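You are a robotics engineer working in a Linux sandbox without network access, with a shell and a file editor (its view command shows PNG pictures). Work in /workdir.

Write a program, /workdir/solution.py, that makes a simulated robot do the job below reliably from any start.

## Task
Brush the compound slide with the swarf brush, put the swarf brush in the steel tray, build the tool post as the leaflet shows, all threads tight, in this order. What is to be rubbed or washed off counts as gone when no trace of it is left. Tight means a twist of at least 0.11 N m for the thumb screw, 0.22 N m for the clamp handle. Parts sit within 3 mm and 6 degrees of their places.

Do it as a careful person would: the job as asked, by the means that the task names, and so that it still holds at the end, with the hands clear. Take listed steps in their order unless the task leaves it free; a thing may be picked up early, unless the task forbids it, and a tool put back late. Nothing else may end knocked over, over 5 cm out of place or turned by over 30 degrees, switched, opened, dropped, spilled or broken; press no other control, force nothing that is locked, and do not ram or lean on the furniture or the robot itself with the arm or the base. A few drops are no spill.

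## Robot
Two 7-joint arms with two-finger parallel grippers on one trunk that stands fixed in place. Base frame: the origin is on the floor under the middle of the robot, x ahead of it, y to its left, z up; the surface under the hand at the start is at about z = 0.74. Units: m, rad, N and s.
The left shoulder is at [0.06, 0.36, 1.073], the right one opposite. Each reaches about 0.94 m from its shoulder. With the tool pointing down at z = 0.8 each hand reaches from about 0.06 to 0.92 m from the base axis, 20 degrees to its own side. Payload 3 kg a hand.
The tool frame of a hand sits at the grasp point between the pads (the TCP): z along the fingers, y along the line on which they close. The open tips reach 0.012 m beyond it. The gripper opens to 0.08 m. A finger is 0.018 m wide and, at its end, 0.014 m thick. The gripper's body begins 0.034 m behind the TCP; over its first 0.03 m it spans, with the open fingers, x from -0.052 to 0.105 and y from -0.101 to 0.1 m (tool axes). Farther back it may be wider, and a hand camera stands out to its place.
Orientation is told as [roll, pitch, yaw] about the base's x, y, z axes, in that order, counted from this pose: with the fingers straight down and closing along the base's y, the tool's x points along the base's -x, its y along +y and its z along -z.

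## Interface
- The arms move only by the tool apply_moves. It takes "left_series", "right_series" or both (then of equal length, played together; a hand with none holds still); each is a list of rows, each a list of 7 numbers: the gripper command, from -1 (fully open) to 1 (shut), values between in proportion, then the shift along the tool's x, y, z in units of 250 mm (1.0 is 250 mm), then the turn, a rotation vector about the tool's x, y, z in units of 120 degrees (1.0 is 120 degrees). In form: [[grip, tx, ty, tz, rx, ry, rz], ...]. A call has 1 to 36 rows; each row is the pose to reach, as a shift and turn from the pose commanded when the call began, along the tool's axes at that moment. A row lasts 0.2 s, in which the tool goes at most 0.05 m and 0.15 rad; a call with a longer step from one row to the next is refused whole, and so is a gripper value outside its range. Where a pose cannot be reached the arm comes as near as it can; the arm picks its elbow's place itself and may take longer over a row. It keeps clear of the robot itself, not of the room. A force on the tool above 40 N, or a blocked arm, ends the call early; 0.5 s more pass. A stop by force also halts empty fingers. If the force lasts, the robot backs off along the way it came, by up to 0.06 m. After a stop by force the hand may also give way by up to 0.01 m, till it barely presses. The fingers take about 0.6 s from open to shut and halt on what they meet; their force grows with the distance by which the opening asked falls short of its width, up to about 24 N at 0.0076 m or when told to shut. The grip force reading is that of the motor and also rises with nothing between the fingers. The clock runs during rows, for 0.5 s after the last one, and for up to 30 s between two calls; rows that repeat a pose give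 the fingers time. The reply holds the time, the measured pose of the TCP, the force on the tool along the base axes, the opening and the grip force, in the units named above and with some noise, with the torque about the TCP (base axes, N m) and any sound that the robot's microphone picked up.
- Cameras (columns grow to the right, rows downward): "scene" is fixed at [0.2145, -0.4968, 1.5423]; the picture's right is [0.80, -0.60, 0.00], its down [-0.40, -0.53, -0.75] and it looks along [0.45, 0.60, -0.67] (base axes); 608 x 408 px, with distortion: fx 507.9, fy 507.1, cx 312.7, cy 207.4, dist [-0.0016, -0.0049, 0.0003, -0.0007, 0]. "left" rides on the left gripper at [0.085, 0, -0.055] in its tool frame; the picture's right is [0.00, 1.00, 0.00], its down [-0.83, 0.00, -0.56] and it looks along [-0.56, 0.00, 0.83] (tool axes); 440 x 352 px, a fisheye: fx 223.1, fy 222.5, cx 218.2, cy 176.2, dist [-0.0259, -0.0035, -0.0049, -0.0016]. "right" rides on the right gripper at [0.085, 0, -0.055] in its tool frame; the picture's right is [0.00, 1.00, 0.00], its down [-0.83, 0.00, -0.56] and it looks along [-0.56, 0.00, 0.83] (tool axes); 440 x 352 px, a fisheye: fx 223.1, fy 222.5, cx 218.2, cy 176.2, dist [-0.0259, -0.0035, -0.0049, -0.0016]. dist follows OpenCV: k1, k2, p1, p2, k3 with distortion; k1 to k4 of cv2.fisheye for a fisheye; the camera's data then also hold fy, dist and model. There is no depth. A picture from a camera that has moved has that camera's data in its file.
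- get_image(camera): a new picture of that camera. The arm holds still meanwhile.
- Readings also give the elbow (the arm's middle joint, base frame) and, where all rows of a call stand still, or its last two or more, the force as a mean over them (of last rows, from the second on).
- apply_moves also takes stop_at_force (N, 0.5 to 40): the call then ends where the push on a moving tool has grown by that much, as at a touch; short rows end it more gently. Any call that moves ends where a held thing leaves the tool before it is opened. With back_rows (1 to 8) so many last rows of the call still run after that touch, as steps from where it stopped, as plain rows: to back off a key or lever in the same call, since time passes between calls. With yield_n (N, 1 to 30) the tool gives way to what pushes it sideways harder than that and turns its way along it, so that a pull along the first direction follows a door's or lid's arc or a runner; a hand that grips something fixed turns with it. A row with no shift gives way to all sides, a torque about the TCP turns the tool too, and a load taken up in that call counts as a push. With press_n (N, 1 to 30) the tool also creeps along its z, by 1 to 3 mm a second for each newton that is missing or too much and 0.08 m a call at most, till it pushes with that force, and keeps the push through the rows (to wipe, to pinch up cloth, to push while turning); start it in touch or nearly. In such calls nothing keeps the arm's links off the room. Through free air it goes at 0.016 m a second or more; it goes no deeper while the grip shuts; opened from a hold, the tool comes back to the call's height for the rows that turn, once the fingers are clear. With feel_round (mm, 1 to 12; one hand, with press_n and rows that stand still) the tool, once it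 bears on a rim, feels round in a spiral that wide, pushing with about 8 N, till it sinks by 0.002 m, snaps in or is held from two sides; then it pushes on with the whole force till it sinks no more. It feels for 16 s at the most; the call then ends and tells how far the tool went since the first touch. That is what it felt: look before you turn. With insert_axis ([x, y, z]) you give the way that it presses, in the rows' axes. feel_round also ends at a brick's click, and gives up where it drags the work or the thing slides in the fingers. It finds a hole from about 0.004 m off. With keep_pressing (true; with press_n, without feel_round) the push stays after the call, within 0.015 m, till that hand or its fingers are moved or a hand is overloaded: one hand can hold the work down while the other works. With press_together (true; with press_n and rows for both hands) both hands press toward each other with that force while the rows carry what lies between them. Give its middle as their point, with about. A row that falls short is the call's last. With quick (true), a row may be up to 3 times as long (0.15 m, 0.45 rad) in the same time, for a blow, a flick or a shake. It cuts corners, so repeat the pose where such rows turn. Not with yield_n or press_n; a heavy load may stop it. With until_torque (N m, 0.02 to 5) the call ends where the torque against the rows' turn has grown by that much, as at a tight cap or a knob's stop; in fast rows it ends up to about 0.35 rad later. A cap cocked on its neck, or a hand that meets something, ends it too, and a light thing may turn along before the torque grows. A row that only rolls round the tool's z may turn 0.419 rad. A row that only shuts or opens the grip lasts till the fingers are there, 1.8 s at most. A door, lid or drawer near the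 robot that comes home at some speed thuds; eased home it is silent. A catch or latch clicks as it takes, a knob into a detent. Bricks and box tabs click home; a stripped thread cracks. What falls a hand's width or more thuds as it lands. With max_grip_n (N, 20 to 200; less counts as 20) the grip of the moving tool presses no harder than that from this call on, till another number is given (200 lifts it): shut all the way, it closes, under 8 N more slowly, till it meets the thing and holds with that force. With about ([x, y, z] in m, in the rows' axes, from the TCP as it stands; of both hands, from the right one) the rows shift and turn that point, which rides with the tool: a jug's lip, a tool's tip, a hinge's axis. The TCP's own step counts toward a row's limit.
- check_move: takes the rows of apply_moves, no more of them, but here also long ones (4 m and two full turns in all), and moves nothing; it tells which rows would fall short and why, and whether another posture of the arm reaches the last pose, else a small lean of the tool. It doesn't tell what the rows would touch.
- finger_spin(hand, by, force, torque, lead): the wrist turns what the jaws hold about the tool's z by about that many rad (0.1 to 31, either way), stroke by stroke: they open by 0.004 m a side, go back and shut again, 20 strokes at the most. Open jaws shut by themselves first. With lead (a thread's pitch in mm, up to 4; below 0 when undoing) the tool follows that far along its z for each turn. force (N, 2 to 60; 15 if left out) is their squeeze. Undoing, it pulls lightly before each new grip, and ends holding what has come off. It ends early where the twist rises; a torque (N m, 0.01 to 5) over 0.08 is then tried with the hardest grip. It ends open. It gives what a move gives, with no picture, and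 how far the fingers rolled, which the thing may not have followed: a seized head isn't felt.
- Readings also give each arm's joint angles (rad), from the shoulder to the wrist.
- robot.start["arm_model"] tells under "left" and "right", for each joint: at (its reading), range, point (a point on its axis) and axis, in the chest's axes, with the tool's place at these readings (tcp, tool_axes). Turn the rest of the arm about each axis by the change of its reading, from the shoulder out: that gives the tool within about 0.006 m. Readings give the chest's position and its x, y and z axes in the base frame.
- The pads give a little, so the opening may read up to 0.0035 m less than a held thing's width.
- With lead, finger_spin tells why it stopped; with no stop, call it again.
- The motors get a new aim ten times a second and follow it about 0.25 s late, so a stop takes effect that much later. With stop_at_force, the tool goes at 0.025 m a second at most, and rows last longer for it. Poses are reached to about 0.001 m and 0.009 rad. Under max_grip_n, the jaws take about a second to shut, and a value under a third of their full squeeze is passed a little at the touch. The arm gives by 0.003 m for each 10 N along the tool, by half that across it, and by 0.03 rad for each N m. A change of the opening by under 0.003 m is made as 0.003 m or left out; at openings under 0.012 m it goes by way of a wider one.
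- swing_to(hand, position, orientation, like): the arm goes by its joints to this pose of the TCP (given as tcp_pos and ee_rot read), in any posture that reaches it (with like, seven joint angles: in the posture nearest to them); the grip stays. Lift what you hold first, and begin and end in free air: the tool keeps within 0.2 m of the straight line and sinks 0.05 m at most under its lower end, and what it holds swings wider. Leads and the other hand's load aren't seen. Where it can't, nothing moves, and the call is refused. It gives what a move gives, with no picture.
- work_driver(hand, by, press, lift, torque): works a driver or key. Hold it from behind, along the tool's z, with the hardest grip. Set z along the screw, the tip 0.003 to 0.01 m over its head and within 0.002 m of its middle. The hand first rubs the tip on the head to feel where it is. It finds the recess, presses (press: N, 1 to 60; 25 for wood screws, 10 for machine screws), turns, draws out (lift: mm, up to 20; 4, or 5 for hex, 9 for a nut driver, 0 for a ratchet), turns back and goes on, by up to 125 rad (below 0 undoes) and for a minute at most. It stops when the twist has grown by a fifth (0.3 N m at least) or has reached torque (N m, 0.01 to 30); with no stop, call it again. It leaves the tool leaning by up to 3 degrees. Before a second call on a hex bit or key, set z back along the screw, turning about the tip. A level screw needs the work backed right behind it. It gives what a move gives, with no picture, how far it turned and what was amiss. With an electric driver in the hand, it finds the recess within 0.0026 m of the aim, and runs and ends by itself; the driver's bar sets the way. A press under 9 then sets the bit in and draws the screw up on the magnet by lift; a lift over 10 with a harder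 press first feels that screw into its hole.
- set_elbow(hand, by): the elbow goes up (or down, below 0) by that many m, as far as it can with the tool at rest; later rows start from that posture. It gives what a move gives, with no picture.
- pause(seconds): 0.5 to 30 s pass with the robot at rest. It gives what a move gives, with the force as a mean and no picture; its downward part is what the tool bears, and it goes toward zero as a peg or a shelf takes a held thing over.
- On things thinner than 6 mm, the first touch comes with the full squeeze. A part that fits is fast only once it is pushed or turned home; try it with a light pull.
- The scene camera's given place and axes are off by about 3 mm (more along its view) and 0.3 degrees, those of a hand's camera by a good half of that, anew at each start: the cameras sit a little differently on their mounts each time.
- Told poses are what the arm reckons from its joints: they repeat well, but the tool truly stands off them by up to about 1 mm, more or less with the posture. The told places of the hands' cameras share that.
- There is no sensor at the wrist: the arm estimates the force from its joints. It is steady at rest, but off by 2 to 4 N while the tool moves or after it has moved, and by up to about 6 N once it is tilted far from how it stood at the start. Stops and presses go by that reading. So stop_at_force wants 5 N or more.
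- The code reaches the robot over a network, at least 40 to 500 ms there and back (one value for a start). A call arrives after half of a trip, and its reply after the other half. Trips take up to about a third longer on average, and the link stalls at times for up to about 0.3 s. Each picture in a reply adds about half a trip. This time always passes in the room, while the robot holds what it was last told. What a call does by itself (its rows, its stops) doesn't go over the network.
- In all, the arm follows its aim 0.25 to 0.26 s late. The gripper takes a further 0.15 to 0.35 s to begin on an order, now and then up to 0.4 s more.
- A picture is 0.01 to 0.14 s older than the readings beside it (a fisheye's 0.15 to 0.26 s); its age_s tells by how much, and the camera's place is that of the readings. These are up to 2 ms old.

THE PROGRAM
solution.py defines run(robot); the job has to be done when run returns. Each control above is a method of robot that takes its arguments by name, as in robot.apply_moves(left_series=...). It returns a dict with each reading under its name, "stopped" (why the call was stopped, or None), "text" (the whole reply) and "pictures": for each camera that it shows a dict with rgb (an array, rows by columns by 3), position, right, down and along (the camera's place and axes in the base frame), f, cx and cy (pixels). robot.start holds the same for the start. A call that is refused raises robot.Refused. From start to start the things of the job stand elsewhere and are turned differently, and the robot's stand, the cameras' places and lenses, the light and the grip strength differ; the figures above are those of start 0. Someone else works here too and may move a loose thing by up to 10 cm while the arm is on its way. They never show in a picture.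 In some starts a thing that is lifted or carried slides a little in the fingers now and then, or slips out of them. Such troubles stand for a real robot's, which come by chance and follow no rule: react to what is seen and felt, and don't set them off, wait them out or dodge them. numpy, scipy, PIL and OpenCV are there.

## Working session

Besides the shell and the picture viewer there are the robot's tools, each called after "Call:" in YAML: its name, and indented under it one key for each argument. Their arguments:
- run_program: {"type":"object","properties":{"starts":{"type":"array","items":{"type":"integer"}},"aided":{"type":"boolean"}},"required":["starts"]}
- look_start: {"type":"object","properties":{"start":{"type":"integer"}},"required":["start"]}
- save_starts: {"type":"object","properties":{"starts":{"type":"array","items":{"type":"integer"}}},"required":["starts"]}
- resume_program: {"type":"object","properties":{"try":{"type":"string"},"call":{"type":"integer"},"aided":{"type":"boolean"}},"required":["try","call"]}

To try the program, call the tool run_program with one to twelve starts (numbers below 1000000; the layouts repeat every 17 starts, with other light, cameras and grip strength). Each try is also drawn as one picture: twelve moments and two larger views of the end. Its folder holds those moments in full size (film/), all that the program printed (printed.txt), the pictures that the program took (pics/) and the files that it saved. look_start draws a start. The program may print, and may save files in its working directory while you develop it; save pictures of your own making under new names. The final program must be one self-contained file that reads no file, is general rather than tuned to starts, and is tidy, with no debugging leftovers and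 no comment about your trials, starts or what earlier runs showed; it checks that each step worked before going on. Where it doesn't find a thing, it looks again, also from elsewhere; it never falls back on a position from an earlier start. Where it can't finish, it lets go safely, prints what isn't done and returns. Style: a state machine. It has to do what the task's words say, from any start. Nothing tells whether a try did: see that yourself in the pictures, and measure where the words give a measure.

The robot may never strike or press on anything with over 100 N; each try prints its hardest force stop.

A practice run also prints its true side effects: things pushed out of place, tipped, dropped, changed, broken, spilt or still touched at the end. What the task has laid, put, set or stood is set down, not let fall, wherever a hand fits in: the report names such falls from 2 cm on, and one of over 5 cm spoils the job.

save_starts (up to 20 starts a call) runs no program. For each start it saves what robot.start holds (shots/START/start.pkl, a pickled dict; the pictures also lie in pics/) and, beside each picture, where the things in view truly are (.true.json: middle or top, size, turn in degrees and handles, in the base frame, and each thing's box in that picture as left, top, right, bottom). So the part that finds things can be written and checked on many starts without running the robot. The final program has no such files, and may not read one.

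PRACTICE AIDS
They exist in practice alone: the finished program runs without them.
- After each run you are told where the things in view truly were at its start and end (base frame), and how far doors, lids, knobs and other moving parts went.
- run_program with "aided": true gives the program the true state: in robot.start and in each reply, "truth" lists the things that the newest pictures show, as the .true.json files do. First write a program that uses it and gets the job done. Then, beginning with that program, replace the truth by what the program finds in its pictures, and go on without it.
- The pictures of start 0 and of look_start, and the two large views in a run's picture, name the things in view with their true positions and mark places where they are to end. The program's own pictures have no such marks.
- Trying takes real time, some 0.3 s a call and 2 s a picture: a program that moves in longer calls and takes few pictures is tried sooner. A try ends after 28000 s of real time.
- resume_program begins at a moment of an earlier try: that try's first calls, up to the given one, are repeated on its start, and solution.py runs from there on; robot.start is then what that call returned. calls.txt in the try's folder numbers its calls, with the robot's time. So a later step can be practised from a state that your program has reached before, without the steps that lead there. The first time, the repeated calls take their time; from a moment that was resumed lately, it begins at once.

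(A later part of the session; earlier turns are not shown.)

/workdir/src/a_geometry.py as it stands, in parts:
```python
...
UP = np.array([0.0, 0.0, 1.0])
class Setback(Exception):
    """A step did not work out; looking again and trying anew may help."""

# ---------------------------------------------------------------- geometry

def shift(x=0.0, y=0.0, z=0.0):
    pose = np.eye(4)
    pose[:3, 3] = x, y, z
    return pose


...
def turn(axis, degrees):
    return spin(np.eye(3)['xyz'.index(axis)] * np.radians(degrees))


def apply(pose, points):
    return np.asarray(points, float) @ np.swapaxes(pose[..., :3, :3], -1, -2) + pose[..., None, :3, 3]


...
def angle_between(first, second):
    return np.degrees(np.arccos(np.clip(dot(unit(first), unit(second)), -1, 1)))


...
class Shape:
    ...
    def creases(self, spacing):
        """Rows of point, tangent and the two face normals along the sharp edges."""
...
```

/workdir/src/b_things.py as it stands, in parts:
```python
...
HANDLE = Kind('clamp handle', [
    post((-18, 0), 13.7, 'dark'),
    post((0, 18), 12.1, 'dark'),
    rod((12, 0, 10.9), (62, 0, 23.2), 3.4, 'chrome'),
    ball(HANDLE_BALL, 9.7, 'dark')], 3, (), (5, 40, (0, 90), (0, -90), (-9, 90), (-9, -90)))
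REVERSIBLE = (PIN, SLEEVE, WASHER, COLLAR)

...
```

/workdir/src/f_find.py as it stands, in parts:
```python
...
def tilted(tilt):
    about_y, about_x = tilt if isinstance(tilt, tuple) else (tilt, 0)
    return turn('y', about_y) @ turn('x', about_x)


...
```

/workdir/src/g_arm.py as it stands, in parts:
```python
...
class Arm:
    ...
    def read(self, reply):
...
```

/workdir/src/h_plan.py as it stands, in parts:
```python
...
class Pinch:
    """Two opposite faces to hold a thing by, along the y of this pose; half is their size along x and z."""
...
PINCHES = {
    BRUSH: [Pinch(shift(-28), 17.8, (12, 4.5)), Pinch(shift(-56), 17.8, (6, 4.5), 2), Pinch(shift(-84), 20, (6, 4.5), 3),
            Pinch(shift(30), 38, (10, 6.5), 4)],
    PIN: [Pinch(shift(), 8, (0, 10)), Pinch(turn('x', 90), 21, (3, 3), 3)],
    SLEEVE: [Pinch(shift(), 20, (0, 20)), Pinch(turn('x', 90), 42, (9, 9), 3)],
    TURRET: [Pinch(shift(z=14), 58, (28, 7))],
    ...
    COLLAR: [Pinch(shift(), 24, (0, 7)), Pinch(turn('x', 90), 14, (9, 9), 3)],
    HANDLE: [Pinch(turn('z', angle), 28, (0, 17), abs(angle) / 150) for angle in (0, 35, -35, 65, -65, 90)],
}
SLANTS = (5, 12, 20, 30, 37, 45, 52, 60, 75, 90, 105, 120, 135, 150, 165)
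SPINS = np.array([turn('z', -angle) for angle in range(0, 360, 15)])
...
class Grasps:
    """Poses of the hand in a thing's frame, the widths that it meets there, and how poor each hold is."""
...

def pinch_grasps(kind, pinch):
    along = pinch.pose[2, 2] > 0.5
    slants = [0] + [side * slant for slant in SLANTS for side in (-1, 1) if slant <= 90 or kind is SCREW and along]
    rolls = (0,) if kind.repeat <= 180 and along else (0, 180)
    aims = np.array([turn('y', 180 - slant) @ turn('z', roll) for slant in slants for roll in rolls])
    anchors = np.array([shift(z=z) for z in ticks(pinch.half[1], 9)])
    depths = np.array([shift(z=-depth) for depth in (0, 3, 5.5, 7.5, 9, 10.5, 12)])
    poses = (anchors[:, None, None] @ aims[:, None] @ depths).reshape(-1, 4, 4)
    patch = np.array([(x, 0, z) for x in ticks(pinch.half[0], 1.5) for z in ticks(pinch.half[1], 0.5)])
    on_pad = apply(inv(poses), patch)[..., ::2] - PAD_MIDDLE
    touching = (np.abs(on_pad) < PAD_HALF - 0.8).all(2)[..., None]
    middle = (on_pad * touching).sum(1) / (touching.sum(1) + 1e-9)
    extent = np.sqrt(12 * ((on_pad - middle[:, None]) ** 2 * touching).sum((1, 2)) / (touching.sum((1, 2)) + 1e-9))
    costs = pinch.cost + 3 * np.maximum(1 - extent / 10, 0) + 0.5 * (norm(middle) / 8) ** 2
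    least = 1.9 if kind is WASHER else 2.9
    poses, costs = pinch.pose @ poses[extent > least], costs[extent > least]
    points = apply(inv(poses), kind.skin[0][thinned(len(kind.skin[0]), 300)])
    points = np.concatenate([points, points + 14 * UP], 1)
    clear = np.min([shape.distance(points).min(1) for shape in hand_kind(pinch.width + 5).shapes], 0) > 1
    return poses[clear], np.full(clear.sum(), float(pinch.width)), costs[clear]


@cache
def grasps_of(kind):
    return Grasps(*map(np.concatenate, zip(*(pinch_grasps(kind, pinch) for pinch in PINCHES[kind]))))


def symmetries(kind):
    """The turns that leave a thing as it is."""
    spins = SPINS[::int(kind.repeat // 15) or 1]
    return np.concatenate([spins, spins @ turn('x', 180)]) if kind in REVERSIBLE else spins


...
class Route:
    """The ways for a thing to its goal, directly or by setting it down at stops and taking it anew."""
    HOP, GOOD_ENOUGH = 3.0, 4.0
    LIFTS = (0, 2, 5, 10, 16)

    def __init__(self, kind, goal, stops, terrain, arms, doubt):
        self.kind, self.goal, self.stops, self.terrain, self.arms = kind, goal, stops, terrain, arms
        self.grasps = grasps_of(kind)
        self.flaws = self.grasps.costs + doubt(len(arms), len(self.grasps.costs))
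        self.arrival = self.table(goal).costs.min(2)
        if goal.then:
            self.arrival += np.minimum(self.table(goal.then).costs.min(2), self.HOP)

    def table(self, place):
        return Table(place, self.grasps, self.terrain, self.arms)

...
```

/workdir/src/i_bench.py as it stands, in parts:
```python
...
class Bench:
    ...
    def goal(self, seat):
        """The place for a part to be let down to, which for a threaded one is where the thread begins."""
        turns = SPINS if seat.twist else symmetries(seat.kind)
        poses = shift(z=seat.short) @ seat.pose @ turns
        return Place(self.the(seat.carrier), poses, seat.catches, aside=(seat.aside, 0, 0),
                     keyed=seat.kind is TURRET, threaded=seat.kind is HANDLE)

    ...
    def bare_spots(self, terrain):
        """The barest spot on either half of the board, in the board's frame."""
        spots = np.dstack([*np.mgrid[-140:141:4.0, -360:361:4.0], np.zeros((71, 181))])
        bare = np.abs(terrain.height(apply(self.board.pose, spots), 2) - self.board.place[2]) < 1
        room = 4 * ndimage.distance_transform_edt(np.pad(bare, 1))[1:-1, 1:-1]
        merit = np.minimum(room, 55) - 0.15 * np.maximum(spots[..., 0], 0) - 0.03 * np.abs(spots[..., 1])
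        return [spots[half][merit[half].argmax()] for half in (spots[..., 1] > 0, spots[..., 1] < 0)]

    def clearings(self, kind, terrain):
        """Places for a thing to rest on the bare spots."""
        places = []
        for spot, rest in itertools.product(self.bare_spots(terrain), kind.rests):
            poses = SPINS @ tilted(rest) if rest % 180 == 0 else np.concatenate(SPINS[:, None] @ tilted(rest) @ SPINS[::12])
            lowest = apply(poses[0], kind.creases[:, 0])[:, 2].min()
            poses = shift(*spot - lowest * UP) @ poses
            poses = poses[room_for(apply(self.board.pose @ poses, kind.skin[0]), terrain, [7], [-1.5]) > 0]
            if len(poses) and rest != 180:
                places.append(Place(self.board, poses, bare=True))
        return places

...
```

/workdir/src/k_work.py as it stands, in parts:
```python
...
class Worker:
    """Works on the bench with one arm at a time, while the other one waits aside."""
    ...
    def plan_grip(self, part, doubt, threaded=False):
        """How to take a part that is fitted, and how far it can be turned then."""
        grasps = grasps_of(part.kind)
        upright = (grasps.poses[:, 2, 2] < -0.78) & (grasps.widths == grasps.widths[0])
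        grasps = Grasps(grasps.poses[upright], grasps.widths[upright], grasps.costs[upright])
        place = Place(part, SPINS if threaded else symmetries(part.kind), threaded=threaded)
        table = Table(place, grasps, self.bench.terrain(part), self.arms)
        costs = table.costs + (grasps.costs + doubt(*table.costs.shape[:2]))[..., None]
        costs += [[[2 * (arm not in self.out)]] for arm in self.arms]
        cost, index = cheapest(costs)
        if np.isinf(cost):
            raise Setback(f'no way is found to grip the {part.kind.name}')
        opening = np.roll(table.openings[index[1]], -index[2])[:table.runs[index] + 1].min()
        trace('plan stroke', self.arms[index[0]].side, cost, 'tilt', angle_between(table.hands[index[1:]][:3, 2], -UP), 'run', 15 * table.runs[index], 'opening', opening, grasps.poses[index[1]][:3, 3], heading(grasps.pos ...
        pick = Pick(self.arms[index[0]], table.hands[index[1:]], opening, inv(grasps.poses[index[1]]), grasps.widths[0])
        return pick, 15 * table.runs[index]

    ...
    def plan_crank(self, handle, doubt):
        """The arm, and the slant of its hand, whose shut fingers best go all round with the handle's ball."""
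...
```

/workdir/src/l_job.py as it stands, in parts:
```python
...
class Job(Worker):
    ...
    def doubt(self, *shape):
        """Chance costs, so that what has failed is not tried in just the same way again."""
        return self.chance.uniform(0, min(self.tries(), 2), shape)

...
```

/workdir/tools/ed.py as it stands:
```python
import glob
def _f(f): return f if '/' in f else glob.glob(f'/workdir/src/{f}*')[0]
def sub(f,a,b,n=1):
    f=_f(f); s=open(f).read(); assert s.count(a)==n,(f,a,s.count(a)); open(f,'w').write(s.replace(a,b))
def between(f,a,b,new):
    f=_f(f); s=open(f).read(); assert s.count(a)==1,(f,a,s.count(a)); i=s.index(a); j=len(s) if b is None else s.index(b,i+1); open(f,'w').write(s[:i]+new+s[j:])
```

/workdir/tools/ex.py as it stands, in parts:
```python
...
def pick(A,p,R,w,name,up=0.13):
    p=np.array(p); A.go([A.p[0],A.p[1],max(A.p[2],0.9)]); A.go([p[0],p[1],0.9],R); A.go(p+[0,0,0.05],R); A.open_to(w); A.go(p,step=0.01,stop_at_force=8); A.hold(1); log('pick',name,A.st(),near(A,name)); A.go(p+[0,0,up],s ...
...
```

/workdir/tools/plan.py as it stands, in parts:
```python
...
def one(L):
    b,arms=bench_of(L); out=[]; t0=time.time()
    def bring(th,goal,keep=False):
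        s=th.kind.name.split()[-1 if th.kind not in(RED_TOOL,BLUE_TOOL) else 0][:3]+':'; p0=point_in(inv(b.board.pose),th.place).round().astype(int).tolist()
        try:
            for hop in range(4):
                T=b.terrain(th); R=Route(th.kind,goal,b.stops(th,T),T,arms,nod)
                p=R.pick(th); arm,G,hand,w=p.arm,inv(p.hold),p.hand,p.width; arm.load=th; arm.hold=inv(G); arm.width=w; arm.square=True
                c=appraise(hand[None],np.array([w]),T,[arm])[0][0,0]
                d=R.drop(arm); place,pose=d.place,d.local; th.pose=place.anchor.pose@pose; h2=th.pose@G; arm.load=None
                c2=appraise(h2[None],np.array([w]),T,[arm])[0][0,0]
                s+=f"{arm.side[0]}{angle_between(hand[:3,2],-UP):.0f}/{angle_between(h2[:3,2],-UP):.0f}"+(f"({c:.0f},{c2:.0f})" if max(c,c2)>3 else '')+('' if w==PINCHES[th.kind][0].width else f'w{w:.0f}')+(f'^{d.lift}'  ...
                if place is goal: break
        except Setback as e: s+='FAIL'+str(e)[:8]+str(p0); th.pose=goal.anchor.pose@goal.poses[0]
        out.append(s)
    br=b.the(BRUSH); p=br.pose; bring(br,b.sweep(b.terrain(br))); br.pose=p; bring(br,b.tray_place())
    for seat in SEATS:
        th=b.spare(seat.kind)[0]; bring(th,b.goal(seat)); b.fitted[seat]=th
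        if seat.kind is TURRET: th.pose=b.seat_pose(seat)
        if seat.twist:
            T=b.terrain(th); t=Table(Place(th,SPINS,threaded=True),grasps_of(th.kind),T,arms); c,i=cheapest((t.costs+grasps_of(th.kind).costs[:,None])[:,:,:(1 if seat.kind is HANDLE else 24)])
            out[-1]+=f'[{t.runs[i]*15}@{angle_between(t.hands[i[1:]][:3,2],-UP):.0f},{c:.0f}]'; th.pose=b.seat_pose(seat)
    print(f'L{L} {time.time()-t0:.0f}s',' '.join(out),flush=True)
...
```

View /workdir/view/a.png

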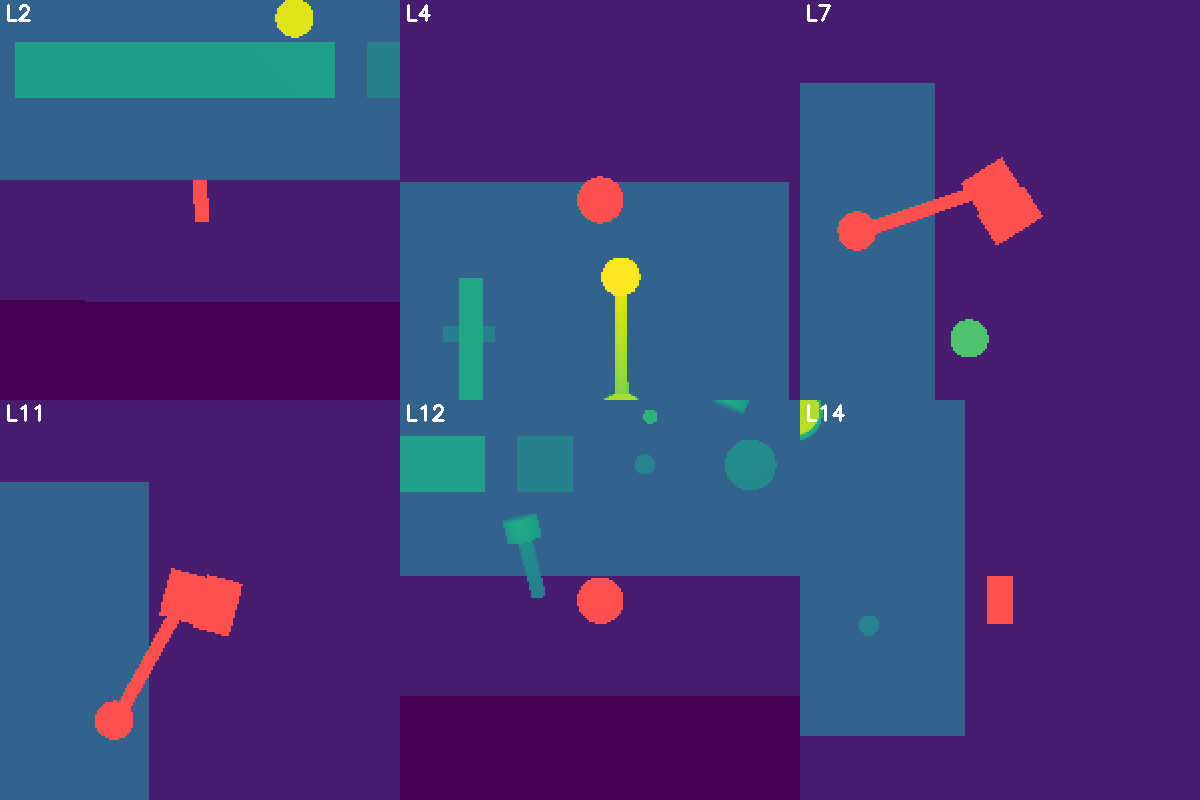

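```bash
cd /workdir; sed -n '120,134p;168,218p;234,270p' src/f_find.py
```

```text
def tilted(tilt):
    about_y, about_x = tilt if isinstance(tilt, tuple) else (tilt, 0)
    return turn('y', about_y) @ turn('x', about_x)


def orientations(kind):
    """All the ways that a thing may lie, about 15 degrees apart."""
    poses = []
    for tilt in (*kind.rests, *kind.leans):
        upright = tilt in (0, 180)
        headings = np.arange(0, (kind.repeat or 1) if upright else 360, 10 if kind.radius > 45 else 15)
        poses += [turn('z', angle) @ tilted(tilt) for angle in headings]
    return np.array(poses)


def level_out(thing, terrain):
    """Put a thing that nearly rests flat on what is under it exactly so; tell whether it does."""
    kind, axis = thing.kind, thing.pose[:3, 2]
    tilt = angle_between(axis, UP)
    tilts = [*kind.rests, *(180 - rest for rest in kind.rests if kind in REVERSIBLE)]
    for rest in tilts:
        if abs(tilt - rest) < min(250 / kind.radius, 15) and (kind is not SCREW or abs(tilt - rest) < 6):
            pose = nudged(thing.pose, np.r_[0, 0, 0, unit(np.cross(UP, axis)) * np.radians(rest - tilt)])
            points = apply(pose, np.concatenate([kind.creases[:, 0], kind.skin[0]]))
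            lowest = points[:, 2].min()
            floors = terrain.height(points[points[:, 2] < lowest + 0.7])
            floor = floors[np.argmin(np.abs(floors - lowest))]
            if abs(floor - lowest) < 3 and np.mean(np.abs(floors - floor) < 1) > 0.3:
                thing.pose = shift(z=floor - lowest) @ pose
                return True
    return False


def stand_up(thing, board):
    """Put a round thing that is nearly upright on one of its stands exactly so; tell whether it is."""
    axis = thing.pose[:3, 2] * (np.sign(thing.pose[2, 2]) if thing.kind in REVERSIBLE else 1)
    for stand in STANDS.get(thing.kind, []) if thing.kind.repeat == 0 and angle_between(axis, UP) < 12 else []:
        off = point_in(board.pose, stand[:3, 3]) - thing.place
        if norm(off) < 3.5:
            thing.pose = nudged(thing.pose, np.r_[0, 0, off[2], np.cross(axis, UP)])
            return True
    return False


def touch_down(thing, board):
    """Put the lowest point of a leaning thing on the board or the table, if it is nearly so; returns that point."""
    points = apply(thing.pose, np.concatenate([thing.kind.creases[:, 0], thing.kind.skin[0]]))
    foot = points[points[:, 2].argmin()]
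    gap = min(foot[2] - board.place[2] - (0, TABLE_TOP), key=abs)
    if thing.kind.leans and abs(gap) < 4:
        thing.pose = shift(z=-gap) @ thing.pose
        return shift(*foot - gap * UP)
    return None


def refine(thing, views, scene, terrain, reaches=(5, 3, 2)):
    """Fit a loose thing to the views; returns how well the edges and the colours bear it out."""
    tilting = 0.6 if thing.kind.leans else 0.04
    outlined = fit({thing: FREE * (1, 1, 0.3, tilting, tilting, 1)}, views, scene, reaches)
    if stand_up(thing, scene[0]) or level_out(thing, terrain):
        outlined = fit({thing: LEVEL}, views, scene, (3, 2))
    elif (foot := touch_down(thing, scene[0])) is not None:
        outlined = fit({thing: pivoting(thing, foot, (8, 8, 0.2, 0.15, 0.15, 0.3))}, views, scene, (3, 2))
    return outlined, *coloured(thing, views)


def on_stand(kind, stand, views):
    """The most likely pose of a thing that is on this stand."""
    poses = stand @ np.array([turn('z', angle) for angle in np.arange(0, kind.repeat or 1, 5)])
    return poses[[np.argmax(support(kind, poses, views)[0])]]


def search(wanted, views, scene, any_look=False):
    """Find things of the wanted kinds, as many of each as it is listed, among what the scene doesn't explain."""
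    for view in views:
        view.expect(scene)
    board = scene[0]
    terrain = Terrain(board.place, scene)
    bare = Terrain(board.place, [Thing(Kind('board', BOARD.shapes[:1] + TABLE.shapes), board.pose)])
    spots, offers = Spots(views, terrain, board), []
    for kind in dict.fromkeys(wanted):
        ground = bare if kind.radius > 130 else terrain
        leads = [(shape, spot) for shape in kind.shapes if shape is kind.shapes[0] or shape.form == 'ball'
                 for spot in spots.best(shape, 'odd' if any_look else shape.look)]
        leads += [(None, board.pose @ stand) for stand in STANDS.get(kind, [])]
        for shape, lead in leads:
            best_views = nearest_views(views, lead + 10 * UP if shape else lead[:3, 3], 5)
            poses = guesses(kind, shape, lead, best_views[:3], ground) if shape else on_stand(kind, lead, best_views)
            gained = support(kind, poses, best_views)[0]
            for pose in poses[gained > max(0.5 * gained.max(), 0)]:
                thing = Thing(kind, pose)
                outlined, gained, share = refine(thing, best_views, scene, terrain, (14, 9, 5, 3, 2) if kind.radius > 100 else (5, 3, 2))
                offered(thing, outlined, gained, share)
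                if convincing(outlined, share):
                    offers.append((gained / share * (share + 0.2) * (outlined - 0.3) ** 2, thing))
    found, missing = [], list(wanted)
    for _, thing in sorted(offers, key=lambda offer: -offer[0]):
        if thing.kind in missing and not any(overlap(thing, other) or overlap(other, thing) for other in found):
            found.append(thing)
            missing.remove(thing.kind)
    return found
```

```bash
cd /workdir; export OMP_NUM_THREADS=1 OPENBLAS_NUM_THREADS=1; python3 - <<'E'
exec(open('tools/ed.py').read())
sub('a','''

# ---------------------------------------------------------------- geometry''','''

class Hemmed(Setback):
    """A thing cannot be taken to its goal from where it is."""

    def __init__(self, thing, goal):
        super().__init__(f'no way is found to bring the {thing.kind.name} to its place')
        self.thing, self.goal = thing, goal


# ---------------------------------------------------------------- geometry''')
sub('h',"abs(angle) / 150) for angle in (0, 35, -35, 65, -65, 90)],","abs(angle) / 150) for angle in (0, 35, -35, 65, -65, 90)]\n    + [Pinch(turn('x', 90), 36, (10, 10), 3)],")
sub('h',"def pinch_grasps(kind, pinch):","def pinch_grasps(kind, pinch, awkward):")
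sub('h','''    depths = np.array([shift(z=-depth) for depth in (0, 3, 5.5, 7.5, 9, 10.5, 12)])
    poses = (anchors[:, None, None] @ aims[:, None] @ depths).reshape(-1, 4, 4)
''','''    asides, depths = ((-6, -3, 0, 3, 6), DEPTHS) if awkward else ((0,), DEPTHS[:7])
    offsets = np.array([shift(aside, 0, -depth) for aside in asides for depth in depths])
    poses = (anchors[:, None, None] @ aims[:, None] @ offsets).reshape(-1, 4, 4)
''')
sub('h',"SPINS = ","DEPTHS = (0, 3, 5.5, 7.5, 9, 10.5, 12, 13.5, 15, 16.5)\nSPINS = ")
between('h',"def grasps_of(","def symmetries",'''def grasps_of(kind, awkward=False):
    """The usual holds on a kind of thing, or a choice that also has those with just an edge of the pads."""
    columns = [np.concatenate(parts) for parts in zip(*(pinch_grasps(kind, pinch, awkward) for pinch in PINCHES[kind]))]
    kept = np.sort(np.random.default_rng(0).permutation(len(columns[0]))[:4500])
    return Grasps(*(column[kept] for column in columns))


''')
between('h',"        self.grasps = grasps_of(kind)\n","    def table(",'''        self.doubt = doubt
        self.consider(grasps_of(kind))

    def consider(self, grasps):
        self.grasps, self.flaws = grasps, grasps.costs + self.doubt(len(self.arms), len(grasps.costs))
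        self.arrival = self.table(self.goal).costs.min(2)
        if self.goal.then:
            self.arrival += np.minimum(self.table(self.goal.then).costs.min(2), self.HOP)
        vars(self).pop('onward', None)

''')
sub('h',"HOP, GOOD_ENOUGH = 3.0, 4.0","HOP, GOOD_ENOUGH = 3.0, 4.0")
sub('h','''        if np.isinf(cost):
            raise Setback(f'no way is found to bring the {thing.kind.name} to its place')
''','''        cramped = np.isinf(cost) or table.costs[arm, grasp, variant] > self.GOOD_ENOUGH
        if cramped and self.grasps is grasps_of(self.kind):
            self.consider(grasps_of(self.kind, awkward=True))
            return self.pick(thing)
        if np.isinf(cost):
            raise Hemmed(thing, self.goal)
''')
between('i',"        for spot, rest in itertools.product(self.bare_spots(terrain), kind.rests):","            poses = shift(*spot - lowest",'''        for spot, rest in itertools.product(self.bare_spots(terrain), kind.rests or LYING):
            rolls = SPINS[:1] if rest in (0, 180, *LYING) else SPINS[::12]
            poses = np.concatenate(SPINS[:, None] @ tilted(rest) @ rolls)
            lowest = apply(poses[0], kind.creases[:, 0])[:, 2].min()
''')
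sub('b',"REVERSIBLE = ","LYING = ((3, 90), (3, -90))\nREVERSIBLE = ")
s=open('tools/plan.py').read()
s=s.replace("        if seat.twist:\n","""        if seat.kind is HANDLE:
            w=Worker.__new__(Worker); w.arms,w.bench=arms,b
            try: a,sl=w.plan_crank(th,nod); out[-1]+=f"[{a.side[0]}{angle_between(sl[:3,2],-UP):.0f}]"
            except Setback: out[-1]+='[FAIL]'
        elif seat.twist:
""").replace("""+(f'^{d.lift}'""","""+('' if R.grasps is grasps_of(th.kind) else f'AWK{R.grasps.costs[np.argmin(np.abs(R.grasps.poses-G).sum((1,2)))]:.1f}')+(f'^{d.lift}'""")
open('tools/plan.py','w').write(s)
E
time python3 tools/plan.py 2,4,7,11,12,14
```

```text
{'swarf brush': 803, 'index pin': 576, 'centre sleeve': 1139, 'tool turret': 294, 'red tool': 672, 'blue tool': 672, 'thumb screw': 719, 'thrust washer': 126, 'spacing collar': 857, 'clamp handle': 3614} 4.8120951652526855
L2 37s bru:l12/18 bru:l1/0 pin:l60/30(3,0)AWK2.6>F>l0/0 sle:l0/0 tur:l0/0 red:r5/5 blu:l12/12 scr:l21/60[90@0,2] scr:r20/60[90@5,2] scr:r11/37[90@0,2] scr:r8/37[90@0,2] was:l15/12 col:l5/5 han:r17/20[l18]
L4 74s bru:l6/25 bru:l1/0 pin:l0/0 sle:r30/30 tur:l0/0 red:r12/12 blu:l1/0 scr:l28/52[90@0,2] scr:l57/30AWK2.3[90@0,2] scr:r28/45[90@0,2] scr:l17/37[90@0,2] was:l4/0 col:r20/20AWK2.5>S>l12/12 han:r27/30[l9]
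L7 61s bru:l12/18 bru:l1/0 pin:l12/12 sle:r30/30 tur:l0/0 red:r12/12 blu:l1/0 scr:l28/52[90@0,2] scr:l28/52[90@0,2] scr:l21/12w44>F>l28/52[90@0,2] scr:l22/10w8>F>r20/60[90@0,2] was:l3/0 col:l12/12 han:r12/3>F>l30/60[l9]
L12 28s bru:l21/10 bru:l1/0 pin:r20/20(0,3) sle:l0/0 tur:l12/12 red:r12/12 blu:l12/12 scr:r21/60[90@0,2] scr:r21/60[90@20,2] scr:r51/60[90@0,2] scr:r20/60[90@0,2] was:r10/12 col:l45/45(1,4) han:r17/20[l27]
L11 101s bru:l31/0 bru:l1/0 pin:r12/12 sle:r12/12 tur:l20/20 red:r12/12 blu:l13/12 scr:r20/60[90@0,2] scr:r25/25AWK0.4>F>r28/52[75@20,2] scr:r21/60[75@20,2] scr:r20/60[90@0,2] was:r3/0 col:r0/0 han:FAILno way i[81, -386, -1][r27]
L14 62s bru:l13/18 bru:l1/0 pin:l0/0 sle:r30/30 tur:l0/0 red:r12/12 blu:l0/0 scr:r10/5w44>F>l28/52[90@0,2] scr:l11/10>F>l28/52[90@0,2] scr:l15/45[90@0,2] scr:l43/37AWK0.4[90@0,2] was:l3/0 col:r45/45(1,4) han:r26/30[l9]
real	3m13.839s
user	5m36.436s
sys	0m26.527s
```

```bash
cd /workdir; wc -l src/*; ls tools; cat src/a*.py
```

```text
   245 src/a_geometry.py
   137 src/b_things.py
   150 src/c_camera.py
    91 src/d_fit.py
    32 src/e_hand.py
   286 src/f_find.py
   241 src/g_arm.py
   276 src/h_plan.py
   139 src/i_bench.py
   158 src/j_eyes.py
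   338 src/k_work.py
   294 src/l_job.py
  2387 total
__pycache__
build.py
cam.py
cat.py
dev.py
ed.py
ex.py
holds.py
hooks.py
lg.sh
meas.py
mv.py
plan.py
show.py
sw.py
track.py
truth.py
"""Brush the compound slide, put the brush in the tray and build the four-way tool post.

Lengths are in mm and angles in degrees, except where they pass to or from the robot.
A pose is a 4 x 4 matrix; most helpers also take stacks of poses.
"""
import itertools
from collections import Counter
from contextlib import suppress
from dataclasses import dataclass, replace
from enum import Enum, auto
from functools import cache, cached_property

import cv2
import numpy as np
from scipy import ndimage
from scipy.spatial.transform import Rotation

inv = np.linalg.inv
UP = np.array([0.0, 0.0, 1.0])


class Setback(Exception):
    """A step did not work out; looking again and trying anew may help."""


class Hemmed(Setback):
    """A thing cannot be taken to its goal from where it is."""

    def __init__(self, thing, goal):
        super().__init__(f'no way is found to bring the {thing.kind.name} to its place')
        self.thing, self.goal = thing, goal


# ---------------------------------------------------------------- geometry

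def shift(x=0.0, y=0.0, z=0.0):
    pose = np.eye(4)
    pose[:3, 3] = x, y, z
    return pose


def spin(vector):
    """The pose that turns by a rotation vector in radians."""
    pose = np.eye(4)
    pose[:3, :3] = Rotation.from_rotvec(vector).as_matrix()
    return pose


def turn(axis, degrees):
    return spin(np.eye(3)['xyz'.index(axis)] * np.radians(degrees))


def apply(pose, points):
    return np.asarray(points, float) @ np.swapaxes(pose[..., :3, :3], -1, -2) + pose[..., None, :3, 3]


def point_in(pose, point):
    return pose[..., :3, :3] @ np.asarray(point, float) + pose[..., :3, 3]


def nudged(pose, step):
    """The pose shifted by step[:3] and turned about its own origin by step[3:] (radians)."""
    result = spin(step[3:]) @ pose
    result[:3, 3] = pose[:3, 3] + step[:3]
    return result


def step_between(start, end):
    return np.r_[end[:3, 3] - start[:3, 3], Rotation.from_matrix(end[:3, :3] @ start[:3, :3].T).as_rotvec()]


def twirled(pose, point, degrees):
    """The pose turned about the vertical through a point."""
    return shift(*point) @ turn('z', degrees) @ shift(*-point) @ pose


def dot(first, second):
    return np.einsum('...i,...i', first, second)


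def norm(vectors):
    return np.sqrt(dot(vectors, vectors))


def unit(vectors):
    return vectors / (norm(vectors)[..., None] + 1e-12)


def angle_between(first, second):
    return np.degrees(np.arccos(np.clip(dot(unit(first), unit(second)), -1, 1)))


def heading(pose):
    return np.degrees(np.arctan2(pose[1, 0], pose[0, 0]))


def ticks(half, spacing):
    """Evenly spread middles of the pieces of [-half, half]."""
    count = max(1, round(2 * half / spacing))
    return (np.arange(count) + 0.5) * 2 * half / count - half


def circle(radius, spacing):
    angles = ticks(np.pi, min(spacing / radius, 0.55))
    return np.stack([np.cos(angles), np.sin(angles), 0 * angles], 1)


# ---------------------------------------------------------------- shapes

@dataclass
class Shape:
    """A block, a rod along its z or a ball, with round holes (x, y, radius) through its z faces."""
    form: str
    pose: np.ndarray
    half: np.ndarray
    look: str
    holes: tuple = ()

    def moved(self, pose):
        return Shape(self.form, pose @ self.pose, self.half, self.look, self.holes)

    def corners(self):
        return apply(self.pose, np.array(list(itertools.product((-1, 1), repeat=3))) * self.half)

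    def creases(self, spacing):
        """Rows of point, tangent and the two face normals along the sharp edges."""
        rows, axes = [], np.eye(3)
        if self.form == 'block':
            for i, a, b in itertools.product(range(3), (-1, 1), (-1, 1)):
                first, second = a * axes[i - 1], b * axes[i - 2]
                rows += [((first + second) * self.half + t * axes[i], axes[i], first, second)
                         for t in ticks(self.half[i], spacing)]
        for face in (UP, -UP):
            if self.form == 'rod':
                rows += [((out + face) * self.half, np.cross(UP, out), out, face)
                         for out in circle(self.half[0], spacing)]
            for x, y, radius in self.holes:
                rows += [((x, y, 0) + out * radius + face * self.half, np.cross(UP, out), face, face)
                         for out in circle(radius, spacing)]
        return self._placed(np.reshape(rows, (-1, 4, 3)))

    def limbs(self, eye, spacing):
        """Rows like those of creases where a round surface turns away from the eye."""
        eye, radius = point_in(inv(self.pose), eye), self.half[0]
        toward = eye * (1, 1, self.form == 'ball')
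        if self.form == 'block' or norm(toward) <= radius:
            return np.zeros((0, 4, 3))
        cosine, toward = radius / norm(toward), unit(toward)
        side = unit(np.cross(toward + (1e-6, 0, 0), UP))
        if self.form == 'rod':
            outs = cosine * toward + np.sqrt(1 - cosine ** 2) * np.array([side, -side])
            rows = [(out * radius + t * UP, UP, out + toward, out - toward)
                    for out in outs for t in ticks(self.half[2], spacing)]
        else:
            ring = circle(radius, spacing) @ [side, np.cross(toward, side), toward]
            rows = [(out * radius, np.cross(toward, out), out + toward, out - toward)
                    for out in cosine * toward + np.sqrt(1 - cosine ** 2) * ring]
        return self._placed(np.array(rows))

    def skin(self, spacing):
        """Rows of point and normal all over the surface; a normal is as long as its patch is large."""
        rows, axes, (radius, _, height) = [], np.eye(3), self.half
        if self.form == 'ball':
            rings = [(np.sqrt(1 - z * z), z) for z in ticks(1, spacing / radius)]
            outs = [out * wide + z * UP for wide, z in rings for out in circle(radius, spacing)]
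            rows = [(out * radius, out * 4 * np.pi * radius ** 2 / len(outs)) for out in outs]
        elif self.form == 'rod':
            spots = list(itertools.product(circle(radius, spacing), ticks(height, spacing)))
            rows = [(out * radius + z * UP, out * 4 * np.pi * radius * height / len(spots)) for out, z in spots]
        for i in {'block': (0, 1, 2), 'rod': (2,), 'ball': ()}[self.form]:
            spots = list(itertools.product(ticks(self.half[i - 2], spacing), ticks(self.half[i - 1], spacing)))
            area = 4 * self.half[i - 1] * self.half[i - 2] / len(spots)
            for (u, v), sign in itertools.product(spots, (-1, 1)):
                if self.form == 'block' or np.hypot(u, v) < radius:
                    rows.append((u * axes[i - 2] + v * axes[i - 1] + sign * axes[i] * self.half, sign * area * axes[i]))
        return self._placed(np.reshape(rows, (-1, 2, 3)))

    def looks_at(self, points):
        """The look of points on the surface: the mouth of a hole is just a shade."""
        local, looks = apply(inv(self.pose), points), np.full(len(points), self.look, object)
        for x, y, radius in self.holes:
            looks[np.hypot(local[:, 0] - x, local[:, 1] - y) < radius] = 'shade'
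        return looks.astype(str)

    def _placed(self, rows):
        rows = rows @ self.pose[:3, :3].T
        rows[:, 0] += self.pose[:3, 3]
        return rows

    def span(self, origins, directions):
        """How far along each ray the shape begins and ends; it is missed where the end comes first."""
        start = (origins - self.pose[:3, 3]) @ self.pose[:3, :3]
        way = directions @ self.pose[:3, :3] + 1e-9
        near, far = -np.inf, np.inf
        for i in {'block': (0, 1, 2), 'rod': (2,), 'ball': ()}[self.form]:
            middle, width = -start[..., i] / way[..., i], np.abs(self.half[i] / way[..., i])
            near, far = np.maximum(near, middle - width), np.minimum(far, middle + width)
        if self.form != 'block':
            curved = np.array([1.0, 1.0, self.form == 'ball'])
            a, b, c = (way * way) @ curved, (way * start) @ curved, (start * start) @ curved - self.half[0] ** 2
            square = b * b - a * c
            width = np.where(square > 0, np.sqrt(np.abs(square)), -np.inf)
            near, far = np.maximum(near, (-b - width) / a), np.minimum(far, (-b + width) / a)
        return near, far

    def distance(self, points):
        """Distance from the surface, below zero inside."""
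        local = np.abs((points - self.pose[:3, 3]) @ self.pose[:3, :3])
        if self.form == 'ball':
            return norm(local) - self.half[0]
        beyond = local - self.half
        if self.form == 'rod':
            beyond = np.stack([np.hypot(local[..., 0], local[..., 1]) - self.half[0], beyond[..., 2]], -1)
        return norm(np.maximum(beyond, 0)) + np.minimum(beyond.max(-1), 0)


def block(xs, ys, zs, look, holes=()):
    limits = np.array([xs, ys, zs], float)
    middle = limits.mean(1)
    holes = tuple((x - middle[0], y - middle[1], radius) for x, y, radius in holes)
    return Shape('block', shift(*middle), np.abs(limits[:, 1] - middle), look, holes)


def rod(start, end, radius, look, bore=0.0):
    start, end = np.array(start, float), np.array(end, float)
    pose = shift(*(start + end) / 2)
    pose[:3, :3] = Rotation.align_vectors([end - start], [UP])[0].as_matrix()
    return Shape('rod', pose, np.array([radius, radius, norm(end - start) / 2]), look, ((0, 0, bore),) if bore else ())


def post(zs, radius, look, bore=0.0, at=(0, 0)):
    return rod((*at, zs[0]), (*at, zs[1]), radius, look, bore)


def flanks(outline, zs, look):
    """Blocks along both sides of an outline, which is given as pairs of x and half the width."""
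    shapes = []
    for ((x0, y0), (x1, y1)), side in itertools.product(zip(outline, outline[1:]), (-1, 1)):
        along = shift(x0, side * y0) @ turn('z', side * np.degrees(np.arctan2(y1 - y0, x1 - x0)))
        shapes.append(block((0, np.hypot(x1 - x0, y1 - y0)), (0, -side * 1.4 * min(y0, y1)), zs, look).moved(along))
    return shapes


def ball(middle, radius, look):
    return Shape('ball', shift(*middle), np.full(3, float(radius)), look)
```

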